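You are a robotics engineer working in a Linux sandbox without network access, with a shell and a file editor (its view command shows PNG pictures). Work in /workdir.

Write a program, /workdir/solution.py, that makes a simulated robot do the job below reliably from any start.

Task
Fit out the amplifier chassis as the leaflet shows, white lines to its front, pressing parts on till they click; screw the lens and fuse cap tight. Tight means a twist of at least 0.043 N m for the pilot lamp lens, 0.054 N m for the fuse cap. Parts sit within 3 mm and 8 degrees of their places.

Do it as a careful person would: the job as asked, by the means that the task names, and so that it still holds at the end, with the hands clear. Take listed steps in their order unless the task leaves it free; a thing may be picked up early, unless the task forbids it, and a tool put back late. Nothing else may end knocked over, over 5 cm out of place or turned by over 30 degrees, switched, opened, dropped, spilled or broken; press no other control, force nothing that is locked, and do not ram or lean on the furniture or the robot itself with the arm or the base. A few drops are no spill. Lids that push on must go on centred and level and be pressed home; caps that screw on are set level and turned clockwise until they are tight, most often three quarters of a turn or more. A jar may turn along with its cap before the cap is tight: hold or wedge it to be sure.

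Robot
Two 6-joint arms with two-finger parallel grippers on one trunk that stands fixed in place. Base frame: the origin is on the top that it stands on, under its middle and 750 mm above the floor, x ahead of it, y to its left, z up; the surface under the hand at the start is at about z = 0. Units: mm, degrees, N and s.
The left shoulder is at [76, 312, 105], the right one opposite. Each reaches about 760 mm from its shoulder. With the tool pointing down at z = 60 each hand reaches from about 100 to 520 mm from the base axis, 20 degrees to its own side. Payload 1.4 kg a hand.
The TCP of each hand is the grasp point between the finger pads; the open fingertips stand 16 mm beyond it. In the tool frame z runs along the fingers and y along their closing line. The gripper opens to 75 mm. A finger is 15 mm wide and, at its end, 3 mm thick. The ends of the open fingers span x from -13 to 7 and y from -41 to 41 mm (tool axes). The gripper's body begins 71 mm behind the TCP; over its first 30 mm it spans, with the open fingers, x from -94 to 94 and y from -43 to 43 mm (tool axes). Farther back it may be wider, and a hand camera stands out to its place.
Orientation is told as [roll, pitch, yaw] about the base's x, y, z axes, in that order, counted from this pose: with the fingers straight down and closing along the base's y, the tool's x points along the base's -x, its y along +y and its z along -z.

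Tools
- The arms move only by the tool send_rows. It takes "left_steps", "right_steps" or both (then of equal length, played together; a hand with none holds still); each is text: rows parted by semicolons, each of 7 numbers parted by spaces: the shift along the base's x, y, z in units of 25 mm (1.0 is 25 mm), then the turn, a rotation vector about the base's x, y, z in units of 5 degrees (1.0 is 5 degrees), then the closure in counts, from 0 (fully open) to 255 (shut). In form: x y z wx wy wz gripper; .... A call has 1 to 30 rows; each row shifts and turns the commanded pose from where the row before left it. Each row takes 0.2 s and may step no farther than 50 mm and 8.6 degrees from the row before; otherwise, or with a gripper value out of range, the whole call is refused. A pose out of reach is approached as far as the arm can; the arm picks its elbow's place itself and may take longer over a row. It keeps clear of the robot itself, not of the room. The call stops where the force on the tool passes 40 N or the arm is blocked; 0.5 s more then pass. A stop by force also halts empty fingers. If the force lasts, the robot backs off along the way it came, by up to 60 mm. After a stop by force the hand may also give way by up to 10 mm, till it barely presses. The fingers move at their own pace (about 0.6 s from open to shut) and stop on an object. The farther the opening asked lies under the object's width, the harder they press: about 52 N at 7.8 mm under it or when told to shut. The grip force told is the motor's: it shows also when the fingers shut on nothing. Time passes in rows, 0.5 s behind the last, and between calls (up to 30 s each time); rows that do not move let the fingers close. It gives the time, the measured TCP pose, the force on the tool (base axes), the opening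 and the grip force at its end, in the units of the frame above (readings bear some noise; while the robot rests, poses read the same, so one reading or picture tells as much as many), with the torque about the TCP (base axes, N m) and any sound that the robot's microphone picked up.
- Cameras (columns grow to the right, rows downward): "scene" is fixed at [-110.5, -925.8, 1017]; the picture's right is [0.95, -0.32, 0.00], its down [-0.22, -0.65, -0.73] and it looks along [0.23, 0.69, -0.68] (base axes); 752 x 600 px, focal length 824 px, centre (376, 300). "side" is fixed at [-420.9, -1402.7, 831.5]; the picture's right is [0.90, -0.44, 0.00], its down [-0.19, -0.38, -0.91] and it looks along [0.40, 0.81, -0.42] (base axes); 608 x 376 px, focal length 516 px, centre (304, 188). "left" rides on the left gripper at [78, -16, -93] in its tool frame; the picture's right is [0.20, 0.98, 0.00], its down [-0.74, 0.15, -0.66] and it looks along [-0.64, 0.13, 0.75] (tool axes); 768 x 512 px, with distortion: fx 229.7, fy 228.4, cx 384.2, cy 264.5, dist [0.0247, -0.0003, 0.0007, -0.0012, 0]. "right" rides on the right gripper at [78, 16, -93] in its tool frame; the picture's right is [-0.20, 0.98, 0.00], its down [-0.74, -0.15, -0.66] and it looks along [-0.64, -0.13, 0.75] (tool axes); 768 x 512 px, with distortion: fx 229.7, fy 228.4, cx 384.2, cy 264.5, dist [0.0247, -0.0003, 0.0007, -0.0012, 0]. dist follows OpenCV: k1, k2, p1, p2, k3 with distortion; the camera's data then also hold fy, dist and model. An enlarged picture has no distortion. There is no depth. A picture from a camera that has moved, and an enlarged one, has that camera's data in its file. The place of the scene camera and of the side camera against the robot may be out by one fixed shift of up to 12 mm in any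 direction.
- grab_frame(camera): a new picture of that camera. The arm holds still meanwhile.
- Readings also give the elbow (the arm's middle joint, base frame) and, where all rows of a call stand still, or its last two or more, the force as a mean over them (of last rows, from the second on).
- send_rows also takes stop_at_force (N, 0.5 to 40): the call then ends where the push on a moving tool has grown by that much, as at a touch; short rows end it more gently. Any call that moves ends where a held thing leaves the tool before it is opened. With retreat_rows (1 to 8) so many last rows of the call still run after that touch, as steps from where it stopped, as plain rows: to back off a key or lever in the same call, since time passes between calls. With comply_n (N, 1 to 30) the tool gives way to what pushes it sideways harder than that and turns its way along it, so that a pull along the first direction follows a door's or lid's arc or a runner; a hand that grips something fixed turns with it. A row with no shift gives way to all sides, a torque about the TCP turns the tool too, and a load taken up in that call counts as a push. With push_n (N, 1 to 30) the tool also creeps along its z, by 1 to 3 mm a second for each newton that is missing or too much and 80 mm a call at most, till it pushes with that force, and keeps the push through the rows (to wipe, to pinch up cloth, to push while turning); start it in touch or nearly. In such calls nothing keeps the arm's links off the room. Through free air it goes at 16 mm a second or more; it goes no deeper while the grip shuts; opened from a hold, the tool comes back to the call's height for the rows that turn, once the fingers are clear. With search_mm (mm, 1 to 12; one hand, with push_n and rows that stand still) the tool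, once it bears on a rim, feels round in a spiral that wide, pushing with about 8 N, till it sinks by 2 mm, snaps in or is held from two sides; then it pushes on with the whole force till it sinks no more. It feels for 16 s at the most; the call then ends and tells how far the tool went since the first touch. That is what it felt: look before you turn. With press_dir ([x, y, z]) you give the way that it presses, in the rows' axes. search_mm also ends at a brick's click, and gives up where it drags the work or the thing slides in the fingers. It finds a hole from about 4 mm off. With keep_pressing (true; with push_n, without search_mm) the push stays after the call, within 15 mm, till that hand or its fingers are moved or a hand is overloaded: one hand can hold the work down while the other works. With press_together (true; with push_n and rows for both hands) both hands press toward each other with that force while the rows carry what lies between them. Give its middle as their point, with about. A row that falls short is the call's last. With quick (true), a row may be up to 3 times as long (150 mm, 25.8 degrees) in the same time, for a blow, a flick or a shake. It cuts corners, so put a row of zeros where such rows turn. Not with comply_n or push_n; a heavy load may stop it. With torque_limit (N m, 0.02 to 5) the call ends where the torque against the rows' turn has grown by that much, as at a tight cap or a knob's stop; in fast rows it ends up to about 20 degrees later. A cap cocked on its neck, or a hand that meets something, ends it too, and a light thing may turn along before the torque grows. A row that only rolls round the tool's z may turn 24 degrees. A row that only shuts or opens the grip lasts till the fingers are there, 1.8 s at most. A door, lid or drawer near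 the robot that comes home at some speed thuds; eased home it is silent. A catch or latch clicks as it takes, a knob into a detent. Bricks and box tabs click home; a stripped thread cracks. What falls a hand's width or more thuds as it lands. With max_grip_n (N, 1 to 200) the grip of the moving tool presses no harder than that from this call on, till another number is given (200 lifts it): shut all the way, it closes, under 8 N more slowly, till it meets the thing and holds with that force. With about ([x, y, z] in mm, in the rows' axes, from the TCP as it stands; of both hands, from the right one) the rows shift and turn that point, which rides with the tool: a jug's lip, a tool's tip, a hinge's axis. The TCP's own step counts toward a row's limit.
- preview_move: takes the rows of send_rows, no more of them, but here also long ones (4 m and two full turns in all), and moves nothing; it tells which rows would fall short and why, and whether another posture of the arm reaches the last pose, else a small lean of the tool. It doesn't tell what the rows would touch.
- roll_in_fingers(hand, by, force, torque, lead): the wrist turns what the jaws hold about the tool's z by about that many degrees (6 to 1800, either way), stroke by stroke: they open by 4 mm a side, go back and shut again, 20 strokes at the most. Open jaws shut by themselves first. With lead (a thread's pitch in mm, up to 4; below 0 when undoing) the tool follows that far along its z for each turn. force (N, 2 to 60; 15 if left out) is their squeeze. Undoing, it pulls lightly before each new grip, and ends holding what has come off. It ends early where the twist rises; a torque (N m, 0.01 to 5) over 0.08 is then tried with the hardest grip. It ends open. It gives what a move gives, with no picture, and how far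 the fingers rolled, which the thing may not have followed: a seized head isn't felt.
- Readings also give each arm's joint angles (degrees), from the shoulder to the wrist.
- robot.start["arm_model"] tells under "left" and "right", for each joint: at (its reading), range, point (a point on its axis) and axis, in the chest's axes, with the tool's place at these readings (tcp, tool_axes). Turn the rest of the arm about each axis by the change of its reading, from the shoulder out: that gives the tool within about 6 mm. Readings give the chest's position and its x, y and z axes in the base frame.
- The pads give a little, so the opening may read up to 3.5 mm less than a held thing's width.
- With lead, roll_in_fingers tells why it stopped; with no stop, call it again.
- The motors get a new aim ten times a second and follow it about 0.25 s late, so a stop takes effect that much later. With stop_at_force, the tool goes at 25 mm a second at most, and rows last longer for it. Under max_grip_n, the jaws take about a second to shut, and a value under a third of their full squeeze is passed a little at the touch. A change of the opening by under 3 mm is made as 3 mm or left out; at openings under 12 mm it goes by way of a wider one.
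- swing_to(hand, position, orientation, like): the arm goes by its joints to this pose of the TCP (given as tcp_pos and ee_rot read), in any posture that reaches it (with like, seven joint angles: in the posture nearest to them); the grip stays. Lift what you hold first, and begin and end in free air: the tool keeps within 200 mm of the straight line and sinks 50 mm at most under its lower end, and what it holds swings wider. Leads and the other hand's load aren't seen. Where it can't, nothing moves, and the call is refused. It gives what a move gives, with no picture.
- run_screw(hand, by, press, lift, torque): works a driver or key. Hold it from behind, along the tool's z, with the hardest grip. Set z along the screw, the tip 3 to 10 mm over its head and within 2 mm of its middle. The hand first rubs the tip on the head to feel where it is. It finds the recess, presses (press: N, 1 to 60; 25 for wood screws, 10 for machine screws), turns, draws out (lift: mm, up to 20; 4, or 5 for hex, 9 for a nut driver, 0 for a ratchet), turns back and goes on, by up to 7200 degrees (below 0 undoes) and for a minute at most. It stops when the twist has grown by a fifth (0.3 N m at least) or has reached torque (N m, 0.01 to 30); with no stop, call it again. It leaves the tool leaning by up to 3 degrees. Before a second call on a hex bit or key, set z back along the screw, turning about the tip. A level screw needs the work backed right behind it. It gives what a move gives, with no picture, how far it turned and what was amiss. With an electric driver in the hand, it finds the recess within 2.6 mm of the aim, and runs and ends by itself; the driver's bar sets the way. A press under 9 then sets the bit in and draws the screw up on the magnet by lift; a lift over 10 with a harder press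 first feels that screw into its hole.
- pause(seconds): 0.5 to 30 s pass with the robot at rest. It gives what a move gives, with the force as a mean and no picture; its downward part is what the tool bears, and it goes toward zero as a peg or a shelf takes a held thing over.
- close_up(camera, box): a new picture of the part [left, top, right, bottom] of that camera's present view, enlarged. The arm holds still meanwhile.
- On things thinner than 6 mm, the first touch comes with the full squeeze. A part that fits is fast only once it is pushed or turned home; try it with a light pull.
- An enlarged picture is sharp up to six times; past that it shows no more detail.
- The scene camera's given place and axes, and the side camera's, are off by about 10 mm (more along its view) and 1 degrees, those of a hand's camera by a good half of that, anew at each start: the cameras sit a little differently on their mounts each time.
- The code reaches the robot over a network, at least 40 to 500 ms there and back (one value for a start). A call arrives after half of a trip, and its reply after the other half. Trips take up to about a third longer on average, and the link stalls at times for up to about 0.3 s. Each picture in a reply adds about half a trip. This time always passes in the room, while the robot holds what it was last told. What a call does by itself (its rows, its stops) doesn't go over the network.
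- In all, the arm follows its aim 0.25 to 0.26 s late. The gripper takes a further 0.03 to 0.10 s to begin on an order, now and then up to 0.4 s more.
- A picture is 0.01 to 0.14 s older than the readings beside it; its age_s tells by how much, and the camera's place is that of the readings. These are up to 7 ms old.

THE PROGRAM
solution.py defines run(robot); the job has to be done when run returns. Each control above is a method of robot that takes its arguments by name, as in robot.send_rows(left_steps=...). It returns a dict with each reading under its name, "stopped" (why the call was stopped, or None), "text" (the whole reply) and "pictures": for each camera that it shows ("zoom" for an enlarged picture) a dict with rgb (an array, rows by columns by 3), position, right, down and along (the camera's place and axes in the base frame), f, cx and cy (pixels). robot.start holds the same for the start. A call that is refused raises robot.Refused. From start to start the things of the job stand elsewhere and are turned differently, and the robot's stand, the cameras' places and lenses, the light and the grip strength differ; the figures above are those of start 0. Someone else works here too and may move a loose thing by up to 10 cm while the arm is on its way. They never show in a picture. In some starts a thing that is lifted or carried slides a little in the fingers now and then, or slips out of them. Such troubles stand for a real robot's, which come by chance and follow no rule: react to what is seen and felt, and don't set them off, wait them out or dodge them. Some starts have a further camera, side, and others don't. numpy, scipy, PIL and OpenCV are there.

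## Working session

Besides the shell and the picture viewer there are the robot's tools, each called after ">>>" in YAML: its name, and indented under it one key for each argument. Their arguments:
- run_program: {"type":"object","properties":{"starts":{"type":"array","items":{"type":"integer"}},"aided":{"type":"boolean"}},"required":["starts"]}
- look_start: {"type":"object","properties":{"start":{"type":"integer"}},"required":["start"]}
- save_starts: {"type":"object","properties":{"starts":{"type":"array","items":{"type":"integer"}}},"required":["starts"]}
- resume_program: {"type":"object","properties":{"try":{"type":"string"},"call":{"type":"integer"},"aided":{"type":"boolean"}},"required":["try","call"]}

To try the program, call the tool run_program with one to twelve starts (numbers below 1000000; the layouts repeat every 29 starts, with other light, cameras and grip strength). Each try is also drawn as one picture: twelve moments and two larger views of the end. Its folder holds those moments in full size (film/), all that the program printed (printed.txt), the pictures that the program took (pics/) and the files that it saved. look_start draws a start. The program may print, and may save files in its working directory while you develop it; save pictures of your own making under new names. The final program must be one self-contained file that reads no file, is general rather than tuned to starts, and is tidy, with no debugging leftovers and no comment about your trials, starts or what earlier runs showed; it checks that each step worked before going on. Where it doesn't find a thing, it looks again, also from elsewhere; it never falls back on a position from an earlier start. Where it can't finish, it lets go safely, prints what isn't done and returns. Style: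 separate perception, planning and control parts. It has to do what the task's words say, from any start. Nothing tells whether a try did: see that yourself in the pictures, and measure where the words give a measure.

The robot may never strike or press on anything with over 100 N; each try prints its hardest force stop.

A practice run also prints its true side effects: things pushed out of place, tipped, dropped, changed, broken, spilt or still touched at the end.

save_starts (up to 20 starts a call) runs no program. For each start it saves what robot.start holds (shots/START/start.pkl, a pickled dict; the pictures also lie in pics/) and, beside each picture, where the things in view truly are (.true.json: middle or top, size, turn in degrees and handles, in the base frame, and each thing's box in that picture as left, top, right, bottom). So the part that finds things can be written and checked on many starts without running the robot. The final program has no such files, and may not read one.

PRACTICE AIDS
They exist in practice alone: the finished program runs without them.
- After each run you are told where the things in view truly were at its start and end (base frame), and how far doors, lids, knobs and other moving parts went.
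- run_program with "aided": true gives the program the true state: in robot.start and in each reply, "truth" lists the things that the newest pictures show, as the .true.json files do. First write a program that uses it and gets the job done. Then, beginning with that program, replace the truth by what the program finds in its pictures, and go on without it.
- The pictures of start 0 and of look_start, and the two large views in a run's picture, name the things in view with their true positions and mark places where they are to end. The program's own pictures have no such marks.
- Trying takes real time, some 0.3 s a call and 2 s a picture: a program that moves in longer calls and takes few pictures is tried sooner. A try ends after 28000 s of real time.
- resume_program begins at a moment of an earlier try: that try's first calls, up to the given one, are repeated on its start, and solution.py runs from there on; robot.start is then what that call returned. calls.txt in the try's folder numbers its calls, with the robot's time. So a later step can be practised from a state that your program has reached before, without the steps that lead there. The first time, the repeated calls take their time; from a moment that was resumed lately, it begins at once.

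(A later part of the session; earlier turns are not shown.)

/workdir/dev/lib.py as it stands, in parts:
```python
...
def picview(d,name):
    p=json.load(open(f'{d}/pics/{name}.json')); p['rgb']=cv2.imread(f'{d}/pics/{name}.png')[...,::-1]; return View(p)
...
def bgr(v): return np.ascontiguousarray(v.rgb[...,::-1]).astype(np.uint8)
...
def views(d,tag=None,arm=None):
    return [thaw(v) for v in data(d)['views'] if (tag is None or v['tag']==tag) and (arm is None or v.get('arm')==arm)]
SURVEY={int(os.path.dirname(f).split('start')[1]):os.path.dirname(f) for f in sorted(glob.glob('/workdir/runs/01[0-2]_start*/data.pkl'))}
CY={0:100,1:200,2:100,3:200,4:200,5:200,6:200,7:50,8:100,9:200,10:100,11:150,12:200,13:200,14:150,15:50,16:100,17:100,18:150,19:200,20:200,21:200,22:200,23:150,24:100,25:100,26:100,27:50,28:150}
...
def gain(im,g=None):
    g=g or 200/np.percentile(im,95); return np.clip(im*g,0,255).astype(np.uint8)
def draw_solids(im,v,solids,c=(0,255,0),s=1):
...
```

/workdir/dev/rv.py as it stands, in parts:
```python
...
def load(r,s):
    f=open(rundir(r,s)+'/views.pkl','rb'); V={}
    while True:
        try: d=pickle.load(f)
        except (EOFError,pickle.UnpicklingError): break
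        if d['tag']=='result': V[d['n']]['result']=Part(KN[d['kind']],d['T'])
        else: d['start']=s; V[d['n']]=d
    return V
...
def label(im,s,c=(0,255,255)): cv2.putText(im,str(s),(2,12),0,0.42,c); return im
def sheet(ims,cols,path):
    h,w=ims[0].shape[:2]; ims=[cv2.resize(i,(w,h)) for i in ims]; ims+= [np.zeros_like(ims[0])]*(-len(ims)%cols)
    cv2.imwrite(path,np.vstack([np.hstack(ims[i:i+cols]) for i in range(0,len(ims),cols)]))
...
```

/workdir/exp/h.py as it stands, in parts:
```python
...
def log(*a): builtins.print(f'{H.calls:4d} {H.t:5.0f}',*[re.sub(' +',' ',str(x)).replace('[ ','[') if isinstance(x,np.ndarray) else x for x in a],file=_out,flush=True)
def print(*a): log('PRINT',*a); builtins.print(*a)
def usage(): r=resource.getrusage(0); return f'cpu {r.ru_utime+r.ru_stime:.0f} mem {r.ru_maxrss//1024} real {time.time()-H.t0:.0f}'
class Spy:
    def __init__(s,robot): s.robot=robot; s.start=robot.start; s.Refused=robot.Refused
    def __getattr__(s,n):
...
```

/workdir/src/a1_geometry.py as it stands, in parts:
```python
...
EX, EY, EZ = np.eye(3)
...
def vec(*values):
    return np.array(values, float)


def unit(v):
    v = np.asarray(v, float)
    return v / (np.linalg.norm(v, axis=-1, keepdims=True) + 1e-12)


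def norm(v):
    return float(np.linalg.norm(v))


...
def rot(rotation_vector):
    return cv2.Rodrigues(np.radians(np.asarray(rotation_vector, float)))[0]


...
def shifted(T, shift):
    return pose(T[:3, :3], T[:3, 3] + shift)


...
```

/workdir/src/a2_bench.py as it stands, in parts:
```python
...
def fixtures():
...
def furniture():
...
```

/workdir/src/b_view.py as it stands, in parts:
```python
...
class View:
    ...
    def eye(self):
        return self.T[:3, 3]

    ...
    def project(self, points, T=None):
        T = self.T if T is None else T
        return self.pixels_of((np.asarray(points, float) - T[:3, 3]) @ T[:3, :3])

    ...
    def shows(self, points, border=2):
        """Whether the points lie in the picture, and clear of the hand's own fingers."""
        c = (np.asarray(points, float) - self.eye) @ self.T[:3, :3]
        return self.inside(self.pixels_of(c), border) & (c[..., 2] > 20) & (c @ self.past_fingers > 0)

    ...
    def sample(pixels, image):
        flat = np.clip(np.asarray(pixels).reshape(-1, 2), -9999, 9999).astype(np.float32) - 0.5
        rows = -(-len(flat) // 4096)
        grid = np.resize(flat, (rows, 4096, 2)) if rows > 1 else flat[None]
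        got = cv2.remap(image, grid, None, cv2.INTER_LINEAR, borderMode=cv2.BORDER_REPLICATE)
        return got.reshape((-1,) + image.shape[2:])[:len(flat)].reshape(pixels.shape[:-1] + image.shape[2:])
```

View /workdir/v/a.png

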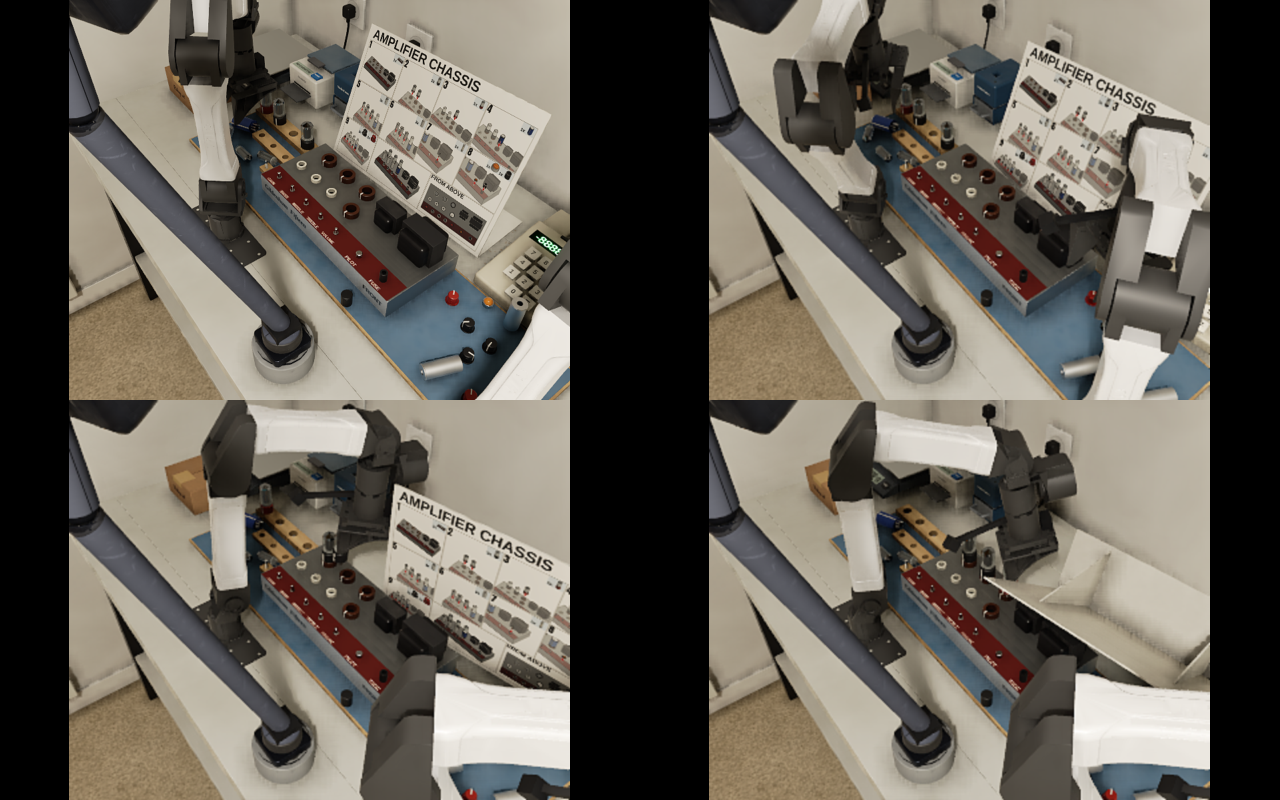

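```bash
cd /workdir; ls shots | tr '\n' ' '; ls shots/14 shots/14/pics; python3 - <<'E'
import json,glob
CYS={0:100,1:200,2:100,3:200,4:200,5:200,6:200,7:50,8:100,9:200,10:100,11:150,12:200,13:200,14:150,15:50,16:100,17:100,18:150,19:200,20:200,21:200,22:200,23:150,24:100,25:100,26:100,27:50,28:150}
names={}
for s in range(29):
    for f in glob.glob(f'shots/{s}/pics/*.true.json'):
        d=json.load(open(f))
        d=d if isinstance(d,list) else d.get('things',d)
        for t in d:
            names.setdefault(t['name'],set()).add(s)
for n,v in names.items(): print(n,len(v))
E
cat runs/027_start159/printed.txt | tail -30 | cut -c1-250
```

```text
0 1 10 11 12 13 14 15 16 17 18 19 2 20 21 22 23 24 25 26 27 28 3 4 5 6 7 8 9 shots/14:
pics
start.pkl

shots/14/pics:
000_left.json
000_left.png
000_left.true.json
000_right.json
000_right.png
000_right.true.json
000_scene.json
000_scene.png
000_scene.true.json
000_side.json
000_side.png
000_side.true.json
mains fuse 24
power tube 29
rectifier tube 29
filter capacitor 29
preamp tube 29
tube shield 29
fuse cap 27
pilot lamp lens 28
amplifier knob 29
shield: the fingers met something on their way to the shield
shield: the fingers met something on their way to the shield
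shield: the right arm is held up
shield: the fingers met something on their way to the shield
fuse: no way is found to take a fuse
fuse: no way is found to take a fuse
fuse: no way is found to take a fuse
fuse: no way is found to take a fuse
fuse: no way is found to take a fuse
fuse: no way is found to take a fuse
fuse: no way is found to take a fuse
fuse: no way is found to take a fuse
fuse: no way is found to take a fuse
fuse: no way is found to take a fuse
fuse: no way is found to take a fuse
fuse: no way is found to take a fuse
fuse: no way is found to take a fuse
fuse: no way is found to take a fuse
fuse: no way is found to take a fuse
fuse: no way is found to take a fuse
fuse: no way is found to take a fuse
fuse: no way is found to take a fuse
fuse: no way is found to take a fuse
fuse: no way is found to take a fuse
fuse: no way is found to take a fuse
fuse: no way is found to take a fuse
fuse: no way is found to take a fuse
fuse: no way is found to take a fuse
Stopped: the fuse could not be fitted.
LEFT ['fuse holder', 'pilot lamp', 'fuse holder', 'shaft 1', 'shaft 2', 'shaft 3', 'shaft 4', 'shaft 5'] cpu 287 mem 322 real 3497
```

```bash
cd /workdir; cat dev/lib.py; sed -n 150,367p src/c_register.py
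```

```text
import pickle,sys,glob,json,os,time
for _f in sorted(glob.glob('/workdir/src/*.py')): exec(compile(open(_f).read(),_f,'exec'))
sys.path.insert(0,'/workdir/dev')
from mont import mont
np.set_printoptions(precision=2,suppress=True,linewidth=170)
def loadlog(d):
    L=pickle.load(open(d+'/log.pkl','rb'))
    return L
def getview(d,i,L=None):
    L=L or loadlog(d); p=dict(L[i]); p['rgb']=cv2.imread(f'{d}/p{i:03d}.jpg')[...,::-1]; v=View(p); v.meta=L[i]; return v
def picview(d,name):
    p=json.load(open(f'{d}/pics/{name}.json')); p['rgb']=cv2.imread(f'{d}/pics/{name}.png')[...,::-1]; return View(p)
def rectify(v,z,x0,x1,y0,y1,s=2,grid=50):
    X,Y=np.meshgrid(np.arange(x1,x0,-1/s),np.arange(y1,y0,-1/s),indexing='ij')
    px=v.project(np.stack([X,Y,np.full_like(X,z)],-1)); im=v.sample(px,v.rgb); im[~v.inside(px,0)]=0
    im=np.ascontiguousarray(im[...,::-1]).astype(np.uint8)
    if grid:
        for x in range(-1000,1000,grid):
            if x0<x<x1: r=int((x1-x)*s); im[r,::4]=(0,255,255); cv2.putText(im,str(x),(0,r-2),0,0.35,(0,255,255))
            if y0<x<y1: c=int((y1-x)*s); im[::4,c]=(0,255,255); cv2.putText(im,str(x),(c+1,im.shape[0]-3),0,0.35,(0,255,255))
    return im
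def bgr(v): return np.ascontiguousarray(v.rgb[...,::-1]).astype(np.uint8)
def dots(im,px,c=(0,255,0),s=1):
    for p in np.asarray(px).reshape(-1,2):
        if np.all(np.abs(p)<5000): cv2.circle(im,(int((p[0]*s-0.5)*8),int((p[1]*s-0.5)*8)),6,c,-1,cv2.LINE_AA,3)
def thaw(d):
    v=View.__new__(View); v.__dict__.update({k:x for k,x in d.items() if k!='jpg'})
    v.rgb=cv2.imdecode(d['jpg'],1)[...,::-1].copy()
    s=Shot.__new__(Shot); s.__dict__.update(d['shot']); v.shot=s; return v
def data(d):
    return pickle.load(open(d+'/data.pkl','rb'))
def views(d,tag=None,arm=None):
    return [thaw(v) for v in data(d)['views'] if (tag is None or v['tag']==tag) and (arm is None or v.get('arm')==arm)]
SURVEY={int(os.path.dirname(f).split('start')[1]):os.path.dirname(f) for f in sorted(glob.glob('/workdir/runs/01[0-2]_start*/data.pkl'))}
CY={0:100,1:200,2:100,3:200,4:200,5:200,6:200,7:50,8:100,9:200,10:100,11:150,12:200,13:200,14:150,15:50,16:100,17:100,18:150,19:200,20:200,21:200,22:200,23:150,24:100,25:100,26:100,27:50,28:150}
def truth(s):
    out={}
    T=list(data(SURVEY[s])['truth']) if s in SURVEY else []
    for f in glob.glob(f'/workdir/shots/{s}/pics/*.true.json'): T+=json.load(open(f))['things']
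    for t in T:
        if 'centre' in t: out[(t['name'],tuple(t['centre']))]=dict(t,p=vec(*t['centre'])-(259.3,CY[s],0))
    return list(out.values())
def gain(im,g=None):
    g=g or 200/np.percentile(im,95); return np.clip(im*g,0,255).astype(np.uint8)
def draw_solids(im,v,solids,c=(0,255,0),s=1):
    import itertools
    for so in solids:
        h=so.half
        if so.round:
            a=np.linspace(0,2*np.pi,24); L=[np.stack([h[0]*np.cos(a),h[0]*np.sin(a),0*a+z],1) for z in(-h[2],h[2])]
        else:
            C=[vec(*k)*h for k in itertools.product((-1,1),repeat=3)]; L=[np.linspace(a,b,30) for a in C for b in C if (a!=b).sum()==1 and (a<=b).all()]
        for l in L:
            P=apply(so.T,l); P[:,2]=np.maximum(P[:,2],0); ok=((P-v.eye)@v.T[:3,2]>0.35*np.linalg.norm(P-v.eye,axis=1)); px=v.project(P)[ok]*s-0.5
            if len(px)>1: cv2.polylines(im,[np.clip(px*8,-1e5,1e5).astype(np.int32)],False,c,1,cv2.LINE_AA,3)
    return im
cv2.setNumThreads(1)
KINDS=[POWER,RECTIFIER,CAPACITOR,PREAMP,SHIELD,FUSE,LENS,CAP,BLACK_KNOB,RED_KNOB]
NAMES={POWER:'power',RECTIFIER:'rect',CAPACITOR:'filter',PREAMP:'preamp',SHIELD:'tube sh',FUSE:'mains',LENS:'pilot',CAP:'fuse cap',BLACK_KNOB:'ampl',RED_KNOB:'ampl'}
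def survey_scans(s,arm,idx):
    D=data(SURVEY[s]); x=D['x'][arm]; sd=1 if arm=='left' else -1; out=[]
    fy=300*sd-CY[s]; room=Room(floors()+fixtures()+furniture()+[block((-240,-158,fy-105,fy+105),15),post(vec(-199,fy,130),45)])
    V=[v for v in D['views'] if v['tag']=='zoom' and v['arm']==arm]
    for i in idx:
        if i>=len(V): continue
        v=thaw(V[i]); tool=v.T@inv(nudged(pose(p=CAMERA_AT),x[19:25])@pose(p=-CAMERA_AT)@v.shot.lens); b=hand_balls(75,sd)
        v.hand=np.column_stack([apply(tool,b[:,:3]),b[:,3]]); out.append(Scan(v,room,norm(v.eye-v.target)))
    return out
def draw_part(im,v,part,c=(0,255,0),s=1,off=(0,0)):
    pr=probes_of(part.kind); tw=unit(v.eye-part.middle); row=int(round(angle_between(tw,part.axis)/5))
    P=apply(pose(frame_on_axis(part.axis,tw+1e-3*EX) if abs(tw@part.axis)<0.99 else np.column_stack([cross(unit(cross(part.axis,tw)),part.axis),unit(cross(part.axis,tw)),part.axis]),part.T[:3,3]),pr.edges[pr.edge_weights[row]>0.2,:3])
    if ((P-v.eye)@v.T[:3,2]).min()>20: dots(im,v.project(P)-off,c,s)
def crop(v,part,size=200,draw=True):
    m=v.project(part.middle); r=(part.kind.length/2+12)*v.f[0]/max(20,(part.middle-v.eye)@v.T[:3,2]); s=size/2/r
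    im=cv2.warpAffine(bgr(v),np.array([[s,0,size/2-s*m[0]+0.5*s-0.5],[0,s,size/2-s*m[1]+0.5*s-0.5]]),(size,size),flags=cv2.INTER_CUBIC); im=gain(im,min(4,210/(np.percentile(im,98)+1)))
    if draw: draw_part(im,v,part,s=s,off=m-r)
    return im
        return (2 * hits(STRIP, CHASSIS_TOP) @ red + mat @ blue) / len(grid)

    view.T = nudged(view.T, best_guess(score, spread, 3000, 7)[0])


def search_edges(view, edges, spread):
    """Moves the camera to where the edges fit the picture best."""
    gradient, normals = slopes(view, 1.8), edges.in_picture(view)[1]

    def score(changes):
        strength = edge_strength(view, gradient, project_nudged(view, edges.points, changes), normals, edges.colours)
        return np.tanh(strength / 0.08).mean(1)

    view.T = nudged(view.T, best_guess(score, spread)[0])


def fit_edges(view, edges, covariance, reaches):
    """Refines the camera's pose, starting from one with this covariance.

    Gives the information that the picture holds about the pose, and the share of edges that fit."""
    start, change, prior = view.T, np.zeros(6), np.linalg.inv(covariance)
    for reach in reaches:
        pixels, normals = edges.in_picture(view)
        offset, strength = nearest_edges(view, pixels, normals, edges.colours, reach)
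        J = np.sum((project_nudged(view, edges.points, 0.01 * np.eye(6)) - pixels) * normals, -1).T / 0.01
        step = np.zeros(6)
        for _ in range(6):
            weight = (strength > 0.06) / (1 + ((offset - J @ step) / (reach / 5)) ** 2) / 0.7 ** 2
            information = J.T @ (J * weight[:, None])
            step = np.linalg.solve(information + prior, J.T @ (weight * offset) - prior @ change)
        change += step
        view.T = nudged(start, change)
    return information, float(np.mean((strength > 0.06) & (np.abs(offset - J @ step) < 0.8)))


# ======================================================================================
# Perception: where each hand truly is. The joints' zeros, their sag, the arm's foot and the
# camera's mount are all a little off; pictures of the bench and of the fingertips tell how.
# ======================================================================================

CAMERA_AT = vec(78.0, 0.0, -93.0)
FINGERTIP = vec(7.0, 1.8, 15.0)
FINGER_OUTLINE = np.array([(-4, 0, 12.4), (-1.6, 0, 13.9), (6, 0, 14), (7.3, 0.6, 14.3), FINGERTIP, (7, 3, 14),
                           (7, 3.5, 11.8), (7, 4.4, 7), (7, 5.5, -0.3), (7, 6.3, -4.7)])


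class Shot:
    """What is known of a hand picture: the joints, and the lens's pose on the tool as told."""

    def __init__(self, joints, play, lens):
        self.joints, self.play, self.lens = joints, play, lens
        self.T = self.weight = None


class ArmModel:
    """Takes joint readings to the true poses of the tool and its camera in the bench frame."""

    ZERO, SAG, PLAY, FOOT, MOUNT = slice(0, 6), slice(6, 12), 12, slice(13, 19), slice(19, 25)
    SPREAD = vec(2, 2, 2, 2.5, 2.5, 4, 0.01, 0.15, 0.2, 0.5, 0.8, 0.8, 0.15, 40, 100, 5, 0.8, 0.8, 3, 4, 4, 4, 0.6, 0.6, 0.6)
    SCATTER = np.diag(vec(0.3, 0.3, 0.3, 0.08, 0.08, 0.08) ** 2)

    def __init__(self, kinematics, bench):
        self.kinematics, self.bench = kinematics, bench
        self.x, self.covariance = np.zeros(len(self.SPREAD)), np.diag(self.SPREAD ** 2)
        self.prior, self.pull = np.diag(self.SPREAD ** -2.0), np.zeros(len(self.SPREAD))
        self.shots, self.tips = [], []

    def _foot(self, x):
        base = self.kinematics.base
        return pose(rot(x[self.FOOT][3:]), base - self.bench + x[self.FOOT][:3]) @ pose(p=-base)

    def _mount(self, x):
        return nudged(pose(p=CAMERA_AT), x[self.MOUNT]) @ pose(p=-CAMERA_AT)

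    def _errors(self, q, play, x):
        errors = x[self.ZERO] + x[self.SAG] * self.kinematics.loads(q)
        errors[0] -= x[self.PLAY] * play
        return errors

    def chain(self, q, play=0.0, x=None):
        x = self.x if x is None else x
        points, T = self.kinematics.chain(q + self._errors(q, play, x))
        foot = self._foot(x)
        return apply(foot, points), foot @ T

    def tool(self, q, play=0.0):
        return self.chain(q, play)[1]

    def joints(self, T, play=0.0):
        """The readings at which the tool truly has this pose; not a number out of reach."""
        q = self.kinematics.inverse(inv(self._foot(self.x)) @ T)
        return q if np.isnan(q).any() else q - self._errors(q - self.x[self.ZERO], play, self.x)

    def rough_joints(self, poses):
        """The readings for many poses at once, leaving out the sag."""
        return self.kinematics.inverse(inv(self._foot(self.x)) @ poses) - self.x[self.ZERO]

    def on_bench(self, point):
        """A point of the robot's base frame in the bench frame."""
        return apply(self._foot(self.x), point)

    def lens(self, shot):
        """The true pose of a picture's lens in the tool frame."""
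        return self._mount(self.x) @ shot.lens

    def camera(self, shot, x=None):
        x = self.x if x is None else x
        return self.chain(shot.joints, shot.play, x)[1] @ self._mount(x) @ shot.lens

    def doubt(self, shot):
        """The covariance of the camera's pose as it is reckoned from the joints."""
        T = self.camera(shot)
        J = np.array([nudge_between(T, self.camera(shot, self.x + 0.01 * e)) for e in np.eye(len(self.x))]).T / 0.01
        return J @ self.covariance @ J.T + self.SCATTER

    def learn_view(self, shot, T, information):
        shot.T = T
        shot.weight = np.linalg.cholesky(np.linalg.inv(np.linalg.inv(information + 1e-4 * np.eye(6)) + self.SCATTER)).T
        if len(self.shots) >= 6:
            self._fold(self.shots.pop(0))
        self.shots.append(shot)
        self._fit()

    def learn_tips(self, lens, directions, points):
        """Takes the directions, in the lens's axes, in which these points of the tool were seen."""
        self.tips = [(lens, d, p) for d, p in zip(directions, points)]
        self._fit()

    def _misfit(self, x, shots, tips):
        parts = [s.weight @ nudge_between(s.T, self.camera(s, x)) for s in shots]
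        for lens, direction, point in tips:
            parts.append((unit(apply(inv(self._mount(x) @ lens), point)) - direction) / 0.0015)
        return np.concatenate(parts)

    def _linearised(self, shots, tips):
        misfit = self._misfit(self.x, shots, tips)
        return misfit, np.array([self._misfit(self.x + 0.01 * e, shots, tips) - misfit for e in np.eye(len(self.x))]).T / 0.01

    def _fold(self, shot):
        """Keeps what an old picture told, at half its weight, without keeping the picture."""
        misfit, J = self._linearised([shot], [])
        weight = 0.5 / np.sqrt(1 + (misfit / 2) ** 2)
        self.prior = self.prior + J.T @ (J * weight[:, None])
        self.pull = self.pull + J.T @ (weight * (J @ self.x - misfit))

    def _fit(self):
        for _ in range(4):
            misfit, J = self._linearised(self.shots, self.tips)
            step = np.zeros(len(self.x))
            for _ in range(5):
                weight = 1 / np.sqrt(1 + ((misfit + J @ step) / 2) ** 2)
                self.covariance = np.linalg.inv(J.T @ (J * weight[:, None]) + self.prior)
                step = -self.covariance @ (J.T @ (weight * misfit) + self.prior @ self.x - self.pull)
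            self.x = self.x + step
            if np.abs(step / self.SPREAD).max() < 0.25:
                break


def locate_camera(model, shot, view, edges, room):
    """Finds the camera's pose from the bench's edges and lets the arm's model learn from it."""
    doubt = model.doubt(shot)
    view.T = model.camera(shot)
    if math.sqrt(doubt[1, 1]) > 30:
        search_colours(view, np.linalg.cholesky(doubt))
        doubt = np.diag(vec(3, 3, 4, 1, 1, 1) ** 2)
    seen = edges_in_sight(view, edges, room)
    fewest = 20 if np.trace(doubt) < 6 else 40
    if len(seen) < fewest:
        return False
    middle = seen.points.mean(0)[None]
    sway = project_nudged(view, middle, np.linalg.cholesky(doubt).T) - view.project(middle)
    if norm(sway) > 2.0:
        search_edges(view, seen, 1.5 * np.linalg.cholesky(doubt))
        seen = edges_in_sight(view, edges, room)
    information, share = fit_edges(view, seen, 25 * doubt, (4, 3, 2, 2))
    if share < 0.45 or share * len(seen) < fewest:
        view.T = model.camera(shot)
        return False
    model.learn_view(shot, view.T, information)
    view.T = model.camera(shot)
    fit_edges(view, seen, 4 * model.SCATTER, (2, 2))
    return True


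def place_again(model, view, edges, room):
    """Places an earlier picture by what the arm's model has learnt since."""
    view.T = model.camera(view.shot)
    if view.placed:
        fit_edges(view, edges_in_sight(view, edges, room), 4 * model.SCATTER, (2, 2))


def locate_fingertips(model, views, gap):
    """Finds the open fingers' outlines in pictures that share one lens, and lets the model learn from them."""
    view, shot = views[0], views[0].shot
    gradients = [slopes(v, 1.2) for v in views]
    outlines = [(FINGER_OUTLINE + EY * gap / 2) * (1, side, 1) for side in (1, -1)]
    fingers = [Edges.line(outline[::-side], BRIGHTER, 0.7) for outline, side in zip(outlines, (1, -1))]

    def score(edges, T, shifts):
        pixels, normals = edges.in_picture(view, T)
        strength = np.array([edge_strength(view, g, pixels + shifts[:, None], normals, edges.colours) for g in gradients])
        return np.sqrt(np.maximum(np.tanh(strength / 0.08).mean(0), 0) + 0.01).mean(1)

    for reach in (80, 6):
        T, steps = model.lens(shot), np.arange(-reach, reach + 1, 2.0)
        shifts = np.stack(np.meshgrid(steps, steps), -1).reshape(-1, 2)
        maps = [np.array([score(edges, T, row) for row in np.split(shifts, len(steps))]) for edges in fingers]
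        middle = shifts[np.argmax(sum(ndimage.maximum_filter(m, (9, 15)) for m in maps) + 0.1 * sum(maps))]
        near = np.all(np.abs(shifts - middle) <= (15, 9), 1)
        directions = []
        for edges, outline, fits in zip(fingers, outlines, maps):
            rough = shifts[np.argmax(fits.ravel() * near)]
            fine, fit = best_guess(lambda s: score(edges, T, rough + s), 1.5 * np.eye(2), 200, 2)
            if fit < 0.5:
                return False
            directions.append(view.rays(view.project(outline[4], T) + rough + fine) @ view.T[:3, :3])
        model.learn_tips(shot.lens, directions, [outline[4] for outline in outlines])
    return True
```

```bash
cd /workdir; cat > dev/t40.py <<'E'
exec(open('/workdir/dev/rv.py').read())
ims=[]
for s in [14,0,1,7,11,18,15,28,23]:
    v=picview(f'/workdir/shots/{s}','000_scene'); v.T=shifted(v.T,-vec(259.3,CY[s],0))
    m=v.project(vec(120,0,130)); r=190; k=420/(2*r)
    im=bgr(v); im=cv2.resize(im,None,fx=2,fy=2,interpolation=cv2.INTER_CUBIC)
    draw_solids(im,v,[furniture()[0],fixtures()[0]],s=2)
    M=np.array([[k/2,0,210-k*m[0]],[0,k/2,210-k*m[1]]]); ims.append(label(gain(cv2.warpAffine(im,M,(420,420))),s))
sheet(ims,3,'v/a.png')
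E
timeout 100 python3 dev/t40.py; head -c 1500 shots/14/pics/000_scene.true.json
```

```text
{"time_s": 0.0, "things": [{"name": "mains fuse", "centre": [217.0, 397.0, 25.0], "size": [6.0, 6.0, 32.0], "yaw": -90.0, "tilt": 0, "foot_top_z": [9.0, 41.0], "box": [285, 229, 291, 241]}, {"name": "power tube", "centre": [331.0, 517.0, 51.0], "size": [32.0, 32.0, 77.0], "yaw": -65.0, "tilt": 0, "foot_top_z": [12.0, 89.0], "box": [296, 142, 317, 181]}, {"name": "power tube", "centre": [331.0, 401.0, 51.0], "size": [32.0, 32.0, 77.0], "yaw": -120.0, "tilt": 0, "foot_top_z": [12.0, 89.0], "box": [335, 174, 355, 215]}, {"name": "rectifier tube", "centre": [331.0, 575.0, 56.0], "size": [32.0, 32.0, 87.0], "yaw": -75.0, "tilt": 0, "foot_top_z": [12.0, 99.0], "box": [279, 135, 298, 165]}, {"name": "filter capacitor", "centre": [258.0, 555.0, 27.0], "size": [32.0, 32.0, 68.0], "yaw": 36.0, "tilt": 94, "foot_top_z": [5.0, 49.0], "box": [239, 169, 279, 192]}, {"name": "preamp tube", "centre": [209.0, 557.0, 19.0], "size": [20.0, 20.0, 56.0], "yaw": -41.0, "tilt": 90, "foot_top_z": [5.0, 34.0], "box": [232, 181, 243, 205]}, {"name": "preamp tube", "centre": [236.0, 425.0, 19.0], "size": [20.0, 20.0, 56.0], "yaw": -162.0, "tilt": 90, "foot_top_z": [7.0, 31.0], "box": [275, 216, 304, 237]}, {"name": "preamp tube", "centre": [201.0, 470.0, 19.0], "size": [20.0, 20.0, 56.0], "yaw": -179.0, "tilt": 90, "foot_top_z": [9.0, 30.0], "box": [245, 209, 269, 233]}, {"name": "tube shield", "centre": [339.0, -185.0, 41.0], "size": [26.0, 25.0, 63.0], "yaw": -90.0, "tilt": 0, "foot_top_z": [9.0, 72.
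```

View /workdir/v/a.png

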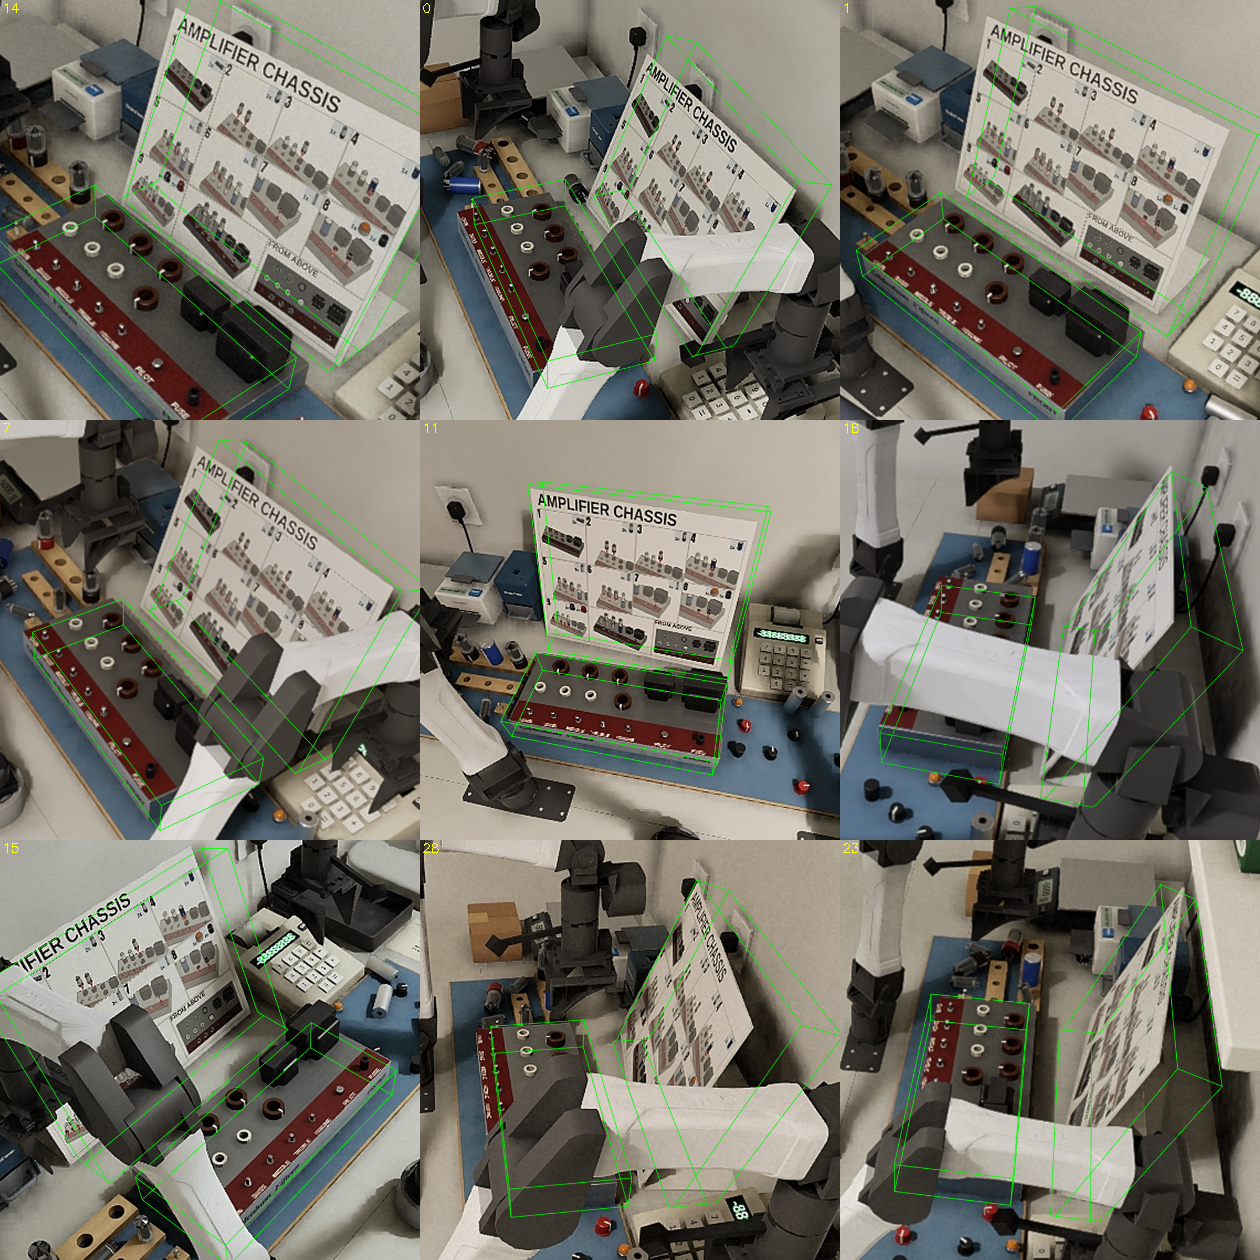

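```bash
cd /workdir; cat > dev/t41.py <<'E'
exec(open('/workdir/dev/rv.py').read())
print(SURVEY)
ims=[]
for s in list(SURVEY)[:2]:
    V=views(SURVEY[s]); print([(v.tag,v.arm,v.eye.round().tolist()) for v in V if v.tag!='zoom'][:30])
s=list(SURVEY)[0]
for s in list(SURVEY)[:3]:
  V=[v for v in views(SURVEY[s]) if v.width==768 and v.dist.any()]
  sc=[np.sum(v.shows(np.array([(150+0.36*z,y,z) for z in (0,100,200) for y in (200,100,0)])))+0.001*i for i,v in enumerate(V)]
  for i in np.argsort(sc)[::-1][:2]:
    v=V[i]; im=gain(bgr(v)); draw_solids(im,v,[furniture()[0],fixtures()[0]]); ims.append(label(im,f'{s} {i} {v.eye.round()}'))
sheet(ims,2,'v/a.png')
E
timeout 100 python3 dev/t41.py
```

```text
{9: '/workdir/runs/010_start9', 1: '/workdir/runs/011_start1', 10: '/workdir/runs/011_start10', 2: '/workdir/runs/011_start2', 3: '/workdir/runs/011_start3', 7: '/workdir/runs/011_start7', 0: '/workdir/runs/012_start0', 11: '/workdir/runs/012_start11', 12: '/workdir/runs/012_start12', 18: '/workdir/runs/012_start18', 22: '/workdir/runs/012_start22', 23: '/workdir/runs/012_start23', 4: '/workdir/runs/012_start4', 5: '/workdir/runs/012_start5', 6: '/workdir/runs/012_start6'}
[('tips', 'left', [-3.0, 115.0, 272.0]), ('tips', 'left', [-20.0, 279.0, 260.0]), ('tips', 'left', [-0.0, 119.0, 264.0]), ('tips', 'left', [10.0, 176.0, 254.0]), ('tips', 'left', [-39.0, 288.0, 248.0]), ('tips', 'left', [-42.0, 406.0, 249.0]), ('tips', 'right', [-18.0, -168.0, 279.0]), ('tips', 'right', [-30.0, -195.0, 263.0]), ('tips', 'right', [-32.0, -185.0, 254.0]), ('tips', 'right', [-80.0, -217.0, 255.0]), ('tips', 'right', [-62.0, -306.0, 250.0]), ('tips', 'right', [-64.0, -432.0, 248.0]), ('whole', 'left', [-3.0, 116.0, 272.0]), ('whole', 'left', [-20.0, 279.0, 260.0]), ('whole', 'left', [-0.0, 119.0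, 264.0]), ('whole', 'left', [10.0, 176.0, 254.0]), ('whole', 'left', [-39.0, 289.0, 248.0]), ('whole', 'left', [-42.0, 407.0, 249.0]), ('whole', 'left', [-14.0, 436.0, 238.0]), ('whole', 'left', [62.0, 432.0, 255.0]), ('whole', 'left', [84.0, 433.0, 253.0]), ('whole', 'left', [78.0, 299.0, 251.0]), ('whole', 'left', [48.0, 289.0, 246.0]), ('whole', 'left', [-106.0, 365.0, 222.0]), ('whole', 'left', [-3.0, 262.0, 222.0]), ('whole', 'left', [-17.0, 443.0, 230.0]), ('whole', 'left', [26.0, 43.0, 259.0]), ('whole', 'left', [-100.0, 2.0, 251.0]), ('whole', 'right', [-18.0, -168.0, 279.0]), ('whole', 'right', [-30.0, -196.0, 263.0])]
[('tips', 'left', [1.0, 124.0, 276.0]), ('tips', 'left', [-11.0, 280.0, 263.0]), ('tips', 'left', [4.0, 128.0, 262.0]), ('tips', 'left', [11.0, 182.0, 263.0]), ('tips', 'left', [-37.0, 290.0, 258.0]), ('tips', 'left', [-42.0, 411.0, 259.0]), ('tips', 'right', [-12.0, -179.0, 278.0]), ('tips', 'right', [-35.0, -198.0, 263.0]), ('tips', 'right', [-22.0, -186.0, 255.0]), ('tips', 'right', [-73.0, -216.0, 261.0]), ('tips', 'right', [-56.0, -301.0, 256.0]), ('tips', 'right', [-69.0, -426.0, 251.0]), ('whole', 'left', [1.0, 123.0, 276.0]), ('whole', 'left', [-11.0, 280.0, 262.0]), ('whole', 'left', [4.0, 128.0, 263.0]), ('whole', 'left', [11.0, 182.0, 263.0]), ('whole', 'left', [-37.0, 290.0, 258.0]), ('whole', 'left', [-42.0, 411.0, 259.0]), ('whole', 'left', [-15.0, 432.0, 250.0]), ('whole', 'left', [55.0, 431.0, 268.0]), ('whole', 'left', [74.0, 436.0, 263.0]), ('whole', 'left', [86.0, 302.0, 264.0]), ('whole', 'left', [53.0, 292.0, 261.0]), ('whole', 'left', [-107.0, 358.0, 232.0]), ('whole', 'left', [0.0, 253.0, 232.0]), ('whole', 'left', [-25.0, 443.0, 243.0]), ('whole', 'left', [33.0, 42.0, 274.0]), ('whole', 'left', [-99.0, -1.0, 266.0]), ('whole',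 'right', [-12.0, -179.0, 278.0]), ('whole', 'right', [-35.0, -198.0, 263.0])]
```

View /workdir/v/a.png

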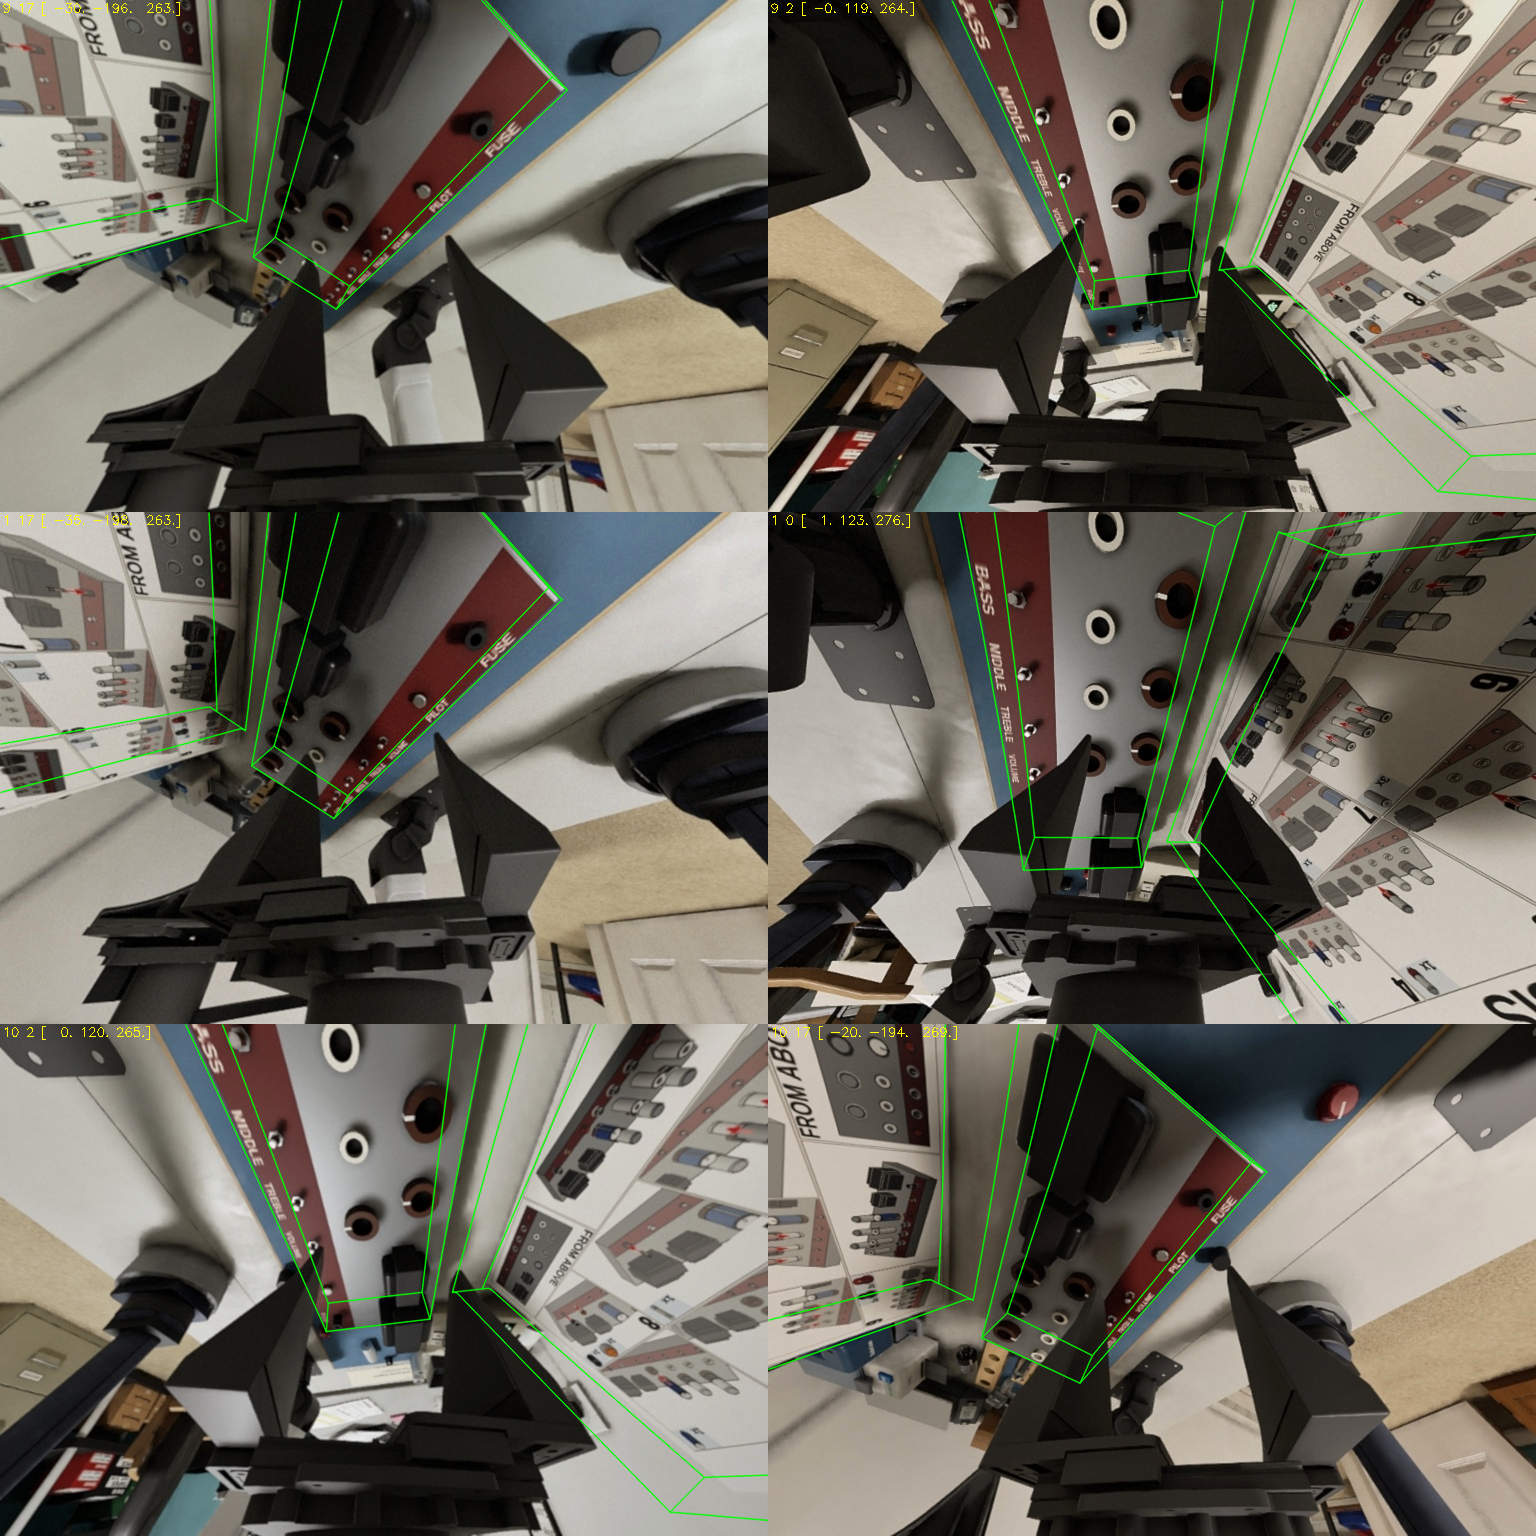

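```bash
cd /workdir; cat > dev/t42.py <<'E'
exec(open('/workdir/dev/rv.py').read())
from scipy.optimize import minimize
ims=[]
def plane(p,Y,S):
    x0,yaw,tilt=p
    R=rot(EZ*yaw)@rot(EY*tilt)
    return np.stack([0*Y,Y,S],-1)@R.T+(x0,0,0)
for s in sorted(SURVEY):
    V=[v for v in views(SURVEY[s]) if v.tag=='whole' and getattr(v,'placed',True)]
    Y,S=np.meshgrid(np.arange(170,-170,-3.),np.arange(200,30,-3.))
    P0=plane((170,0,18),Y,S)
    V=[v for v in V if v.shows(P0).mean()>0.15 and abs(v.eye[1])<300]
    res=None
    for blur in (4,2,1):
        G=[cv2.GaussianBlur(np.log(v.rgb.mean(-1).astype(np.float32)+10),(0,0),0.7) for v in V]
        def cost(p):
            P=plane(p,Y,S); A=[];M=[]
            for v,g in zip(V,G):
                a=v.sample(v.project(P),g); m=v.shows(P).astype(np.float32)
                a=cv2.GaussianBlur(a,(0,0),blur*0.7)-cv2.GaussianBlur(a,(0,0),blur*3); A.append(a*m); M.append(m)
            A=np.array(A); t=A.sum(0); return -((t*t).sum()-(A*A).sum())/(A*A).sum()
        if res is None: res=min(((cost((x,y,t)),(x,y,t)) for x in range(140,200,10) for y in (-8,-4,0,4,8) for t in (10,15,20,25)))[1]
        r=minimize(cost,res,method='Nelder-Mead',options=dict(initial_simplex=np.array(res)+np.vstack([np.zeros(3),np.diag([4,2,2])]),xatol=0.2,fatol=1e-3)); res=r.x
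    print(s,len(V),res,round(r.fun,2))
    Y,S=np.meshgrid(np.arange(280,-280,-1.5),np.arange(360,-20,-1.5)); P=plane(res,Y,S)
    V=[v for v in views(SURVEY[s]) if v.tag=='whole']
    num=0;den=1e-9
    for v in V:
        w=v.shows(P)*(np.abs(unit(v.eye-P)@(rot(EZ*res[1])@rot(EY*res[2]))[:,0])/np.linalg.norm(v.eye-P,axis=-1)*200)**6
        num=num+v.sample(v.project(P),v.rgb)*w[...,None]; den=den+w[...,None]
    im=gain(np.ascontiguousarray((num/den)[...,::-1]))
    for y in (-210,0,210): im[::3,int((280-y)/1.5)]=(0,0,255)
    for z in (0,300): im[int((360-z)/1.5),::3]=(0,0,255)
    ims.append(label(im,f'{s} {res.round(1)}',(0,0,255)))
sheet(ims,4,'v/a.png')
E
timeout 500 python3 dev/t42.py
```

```text
0 5 [167.68   4.39  24.24] -2.75
1 5 [152.33   1.65  19.83] -1.76
2 5 [153.76   2.03  19.47] -2.36
3 4 [113.36   0.2   19.97] -1.64
4 5 [142.38   1.91  19.82] -1.65
5 4 [139.03   1.25  20.42] -1.65
6 5 [169.36   4.78  20.06] -1.74
7 6 [159.03   3.76  20.53] -2.67
9 5 [184.75   1.28  19.48] -1.65
10 5 [188.37   0.19  18.05] -2.74
11 4 [148.19   0.72  32.96] -0.85
12 5 [164.84   3.65  20.35] -1.68
18 6 [146.06  -2.95  20.25] -2.38
22 5 [110.47   0.5   20.04] -1.57
23 4 [188.37  54.97  15.6 ] -0.87
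```

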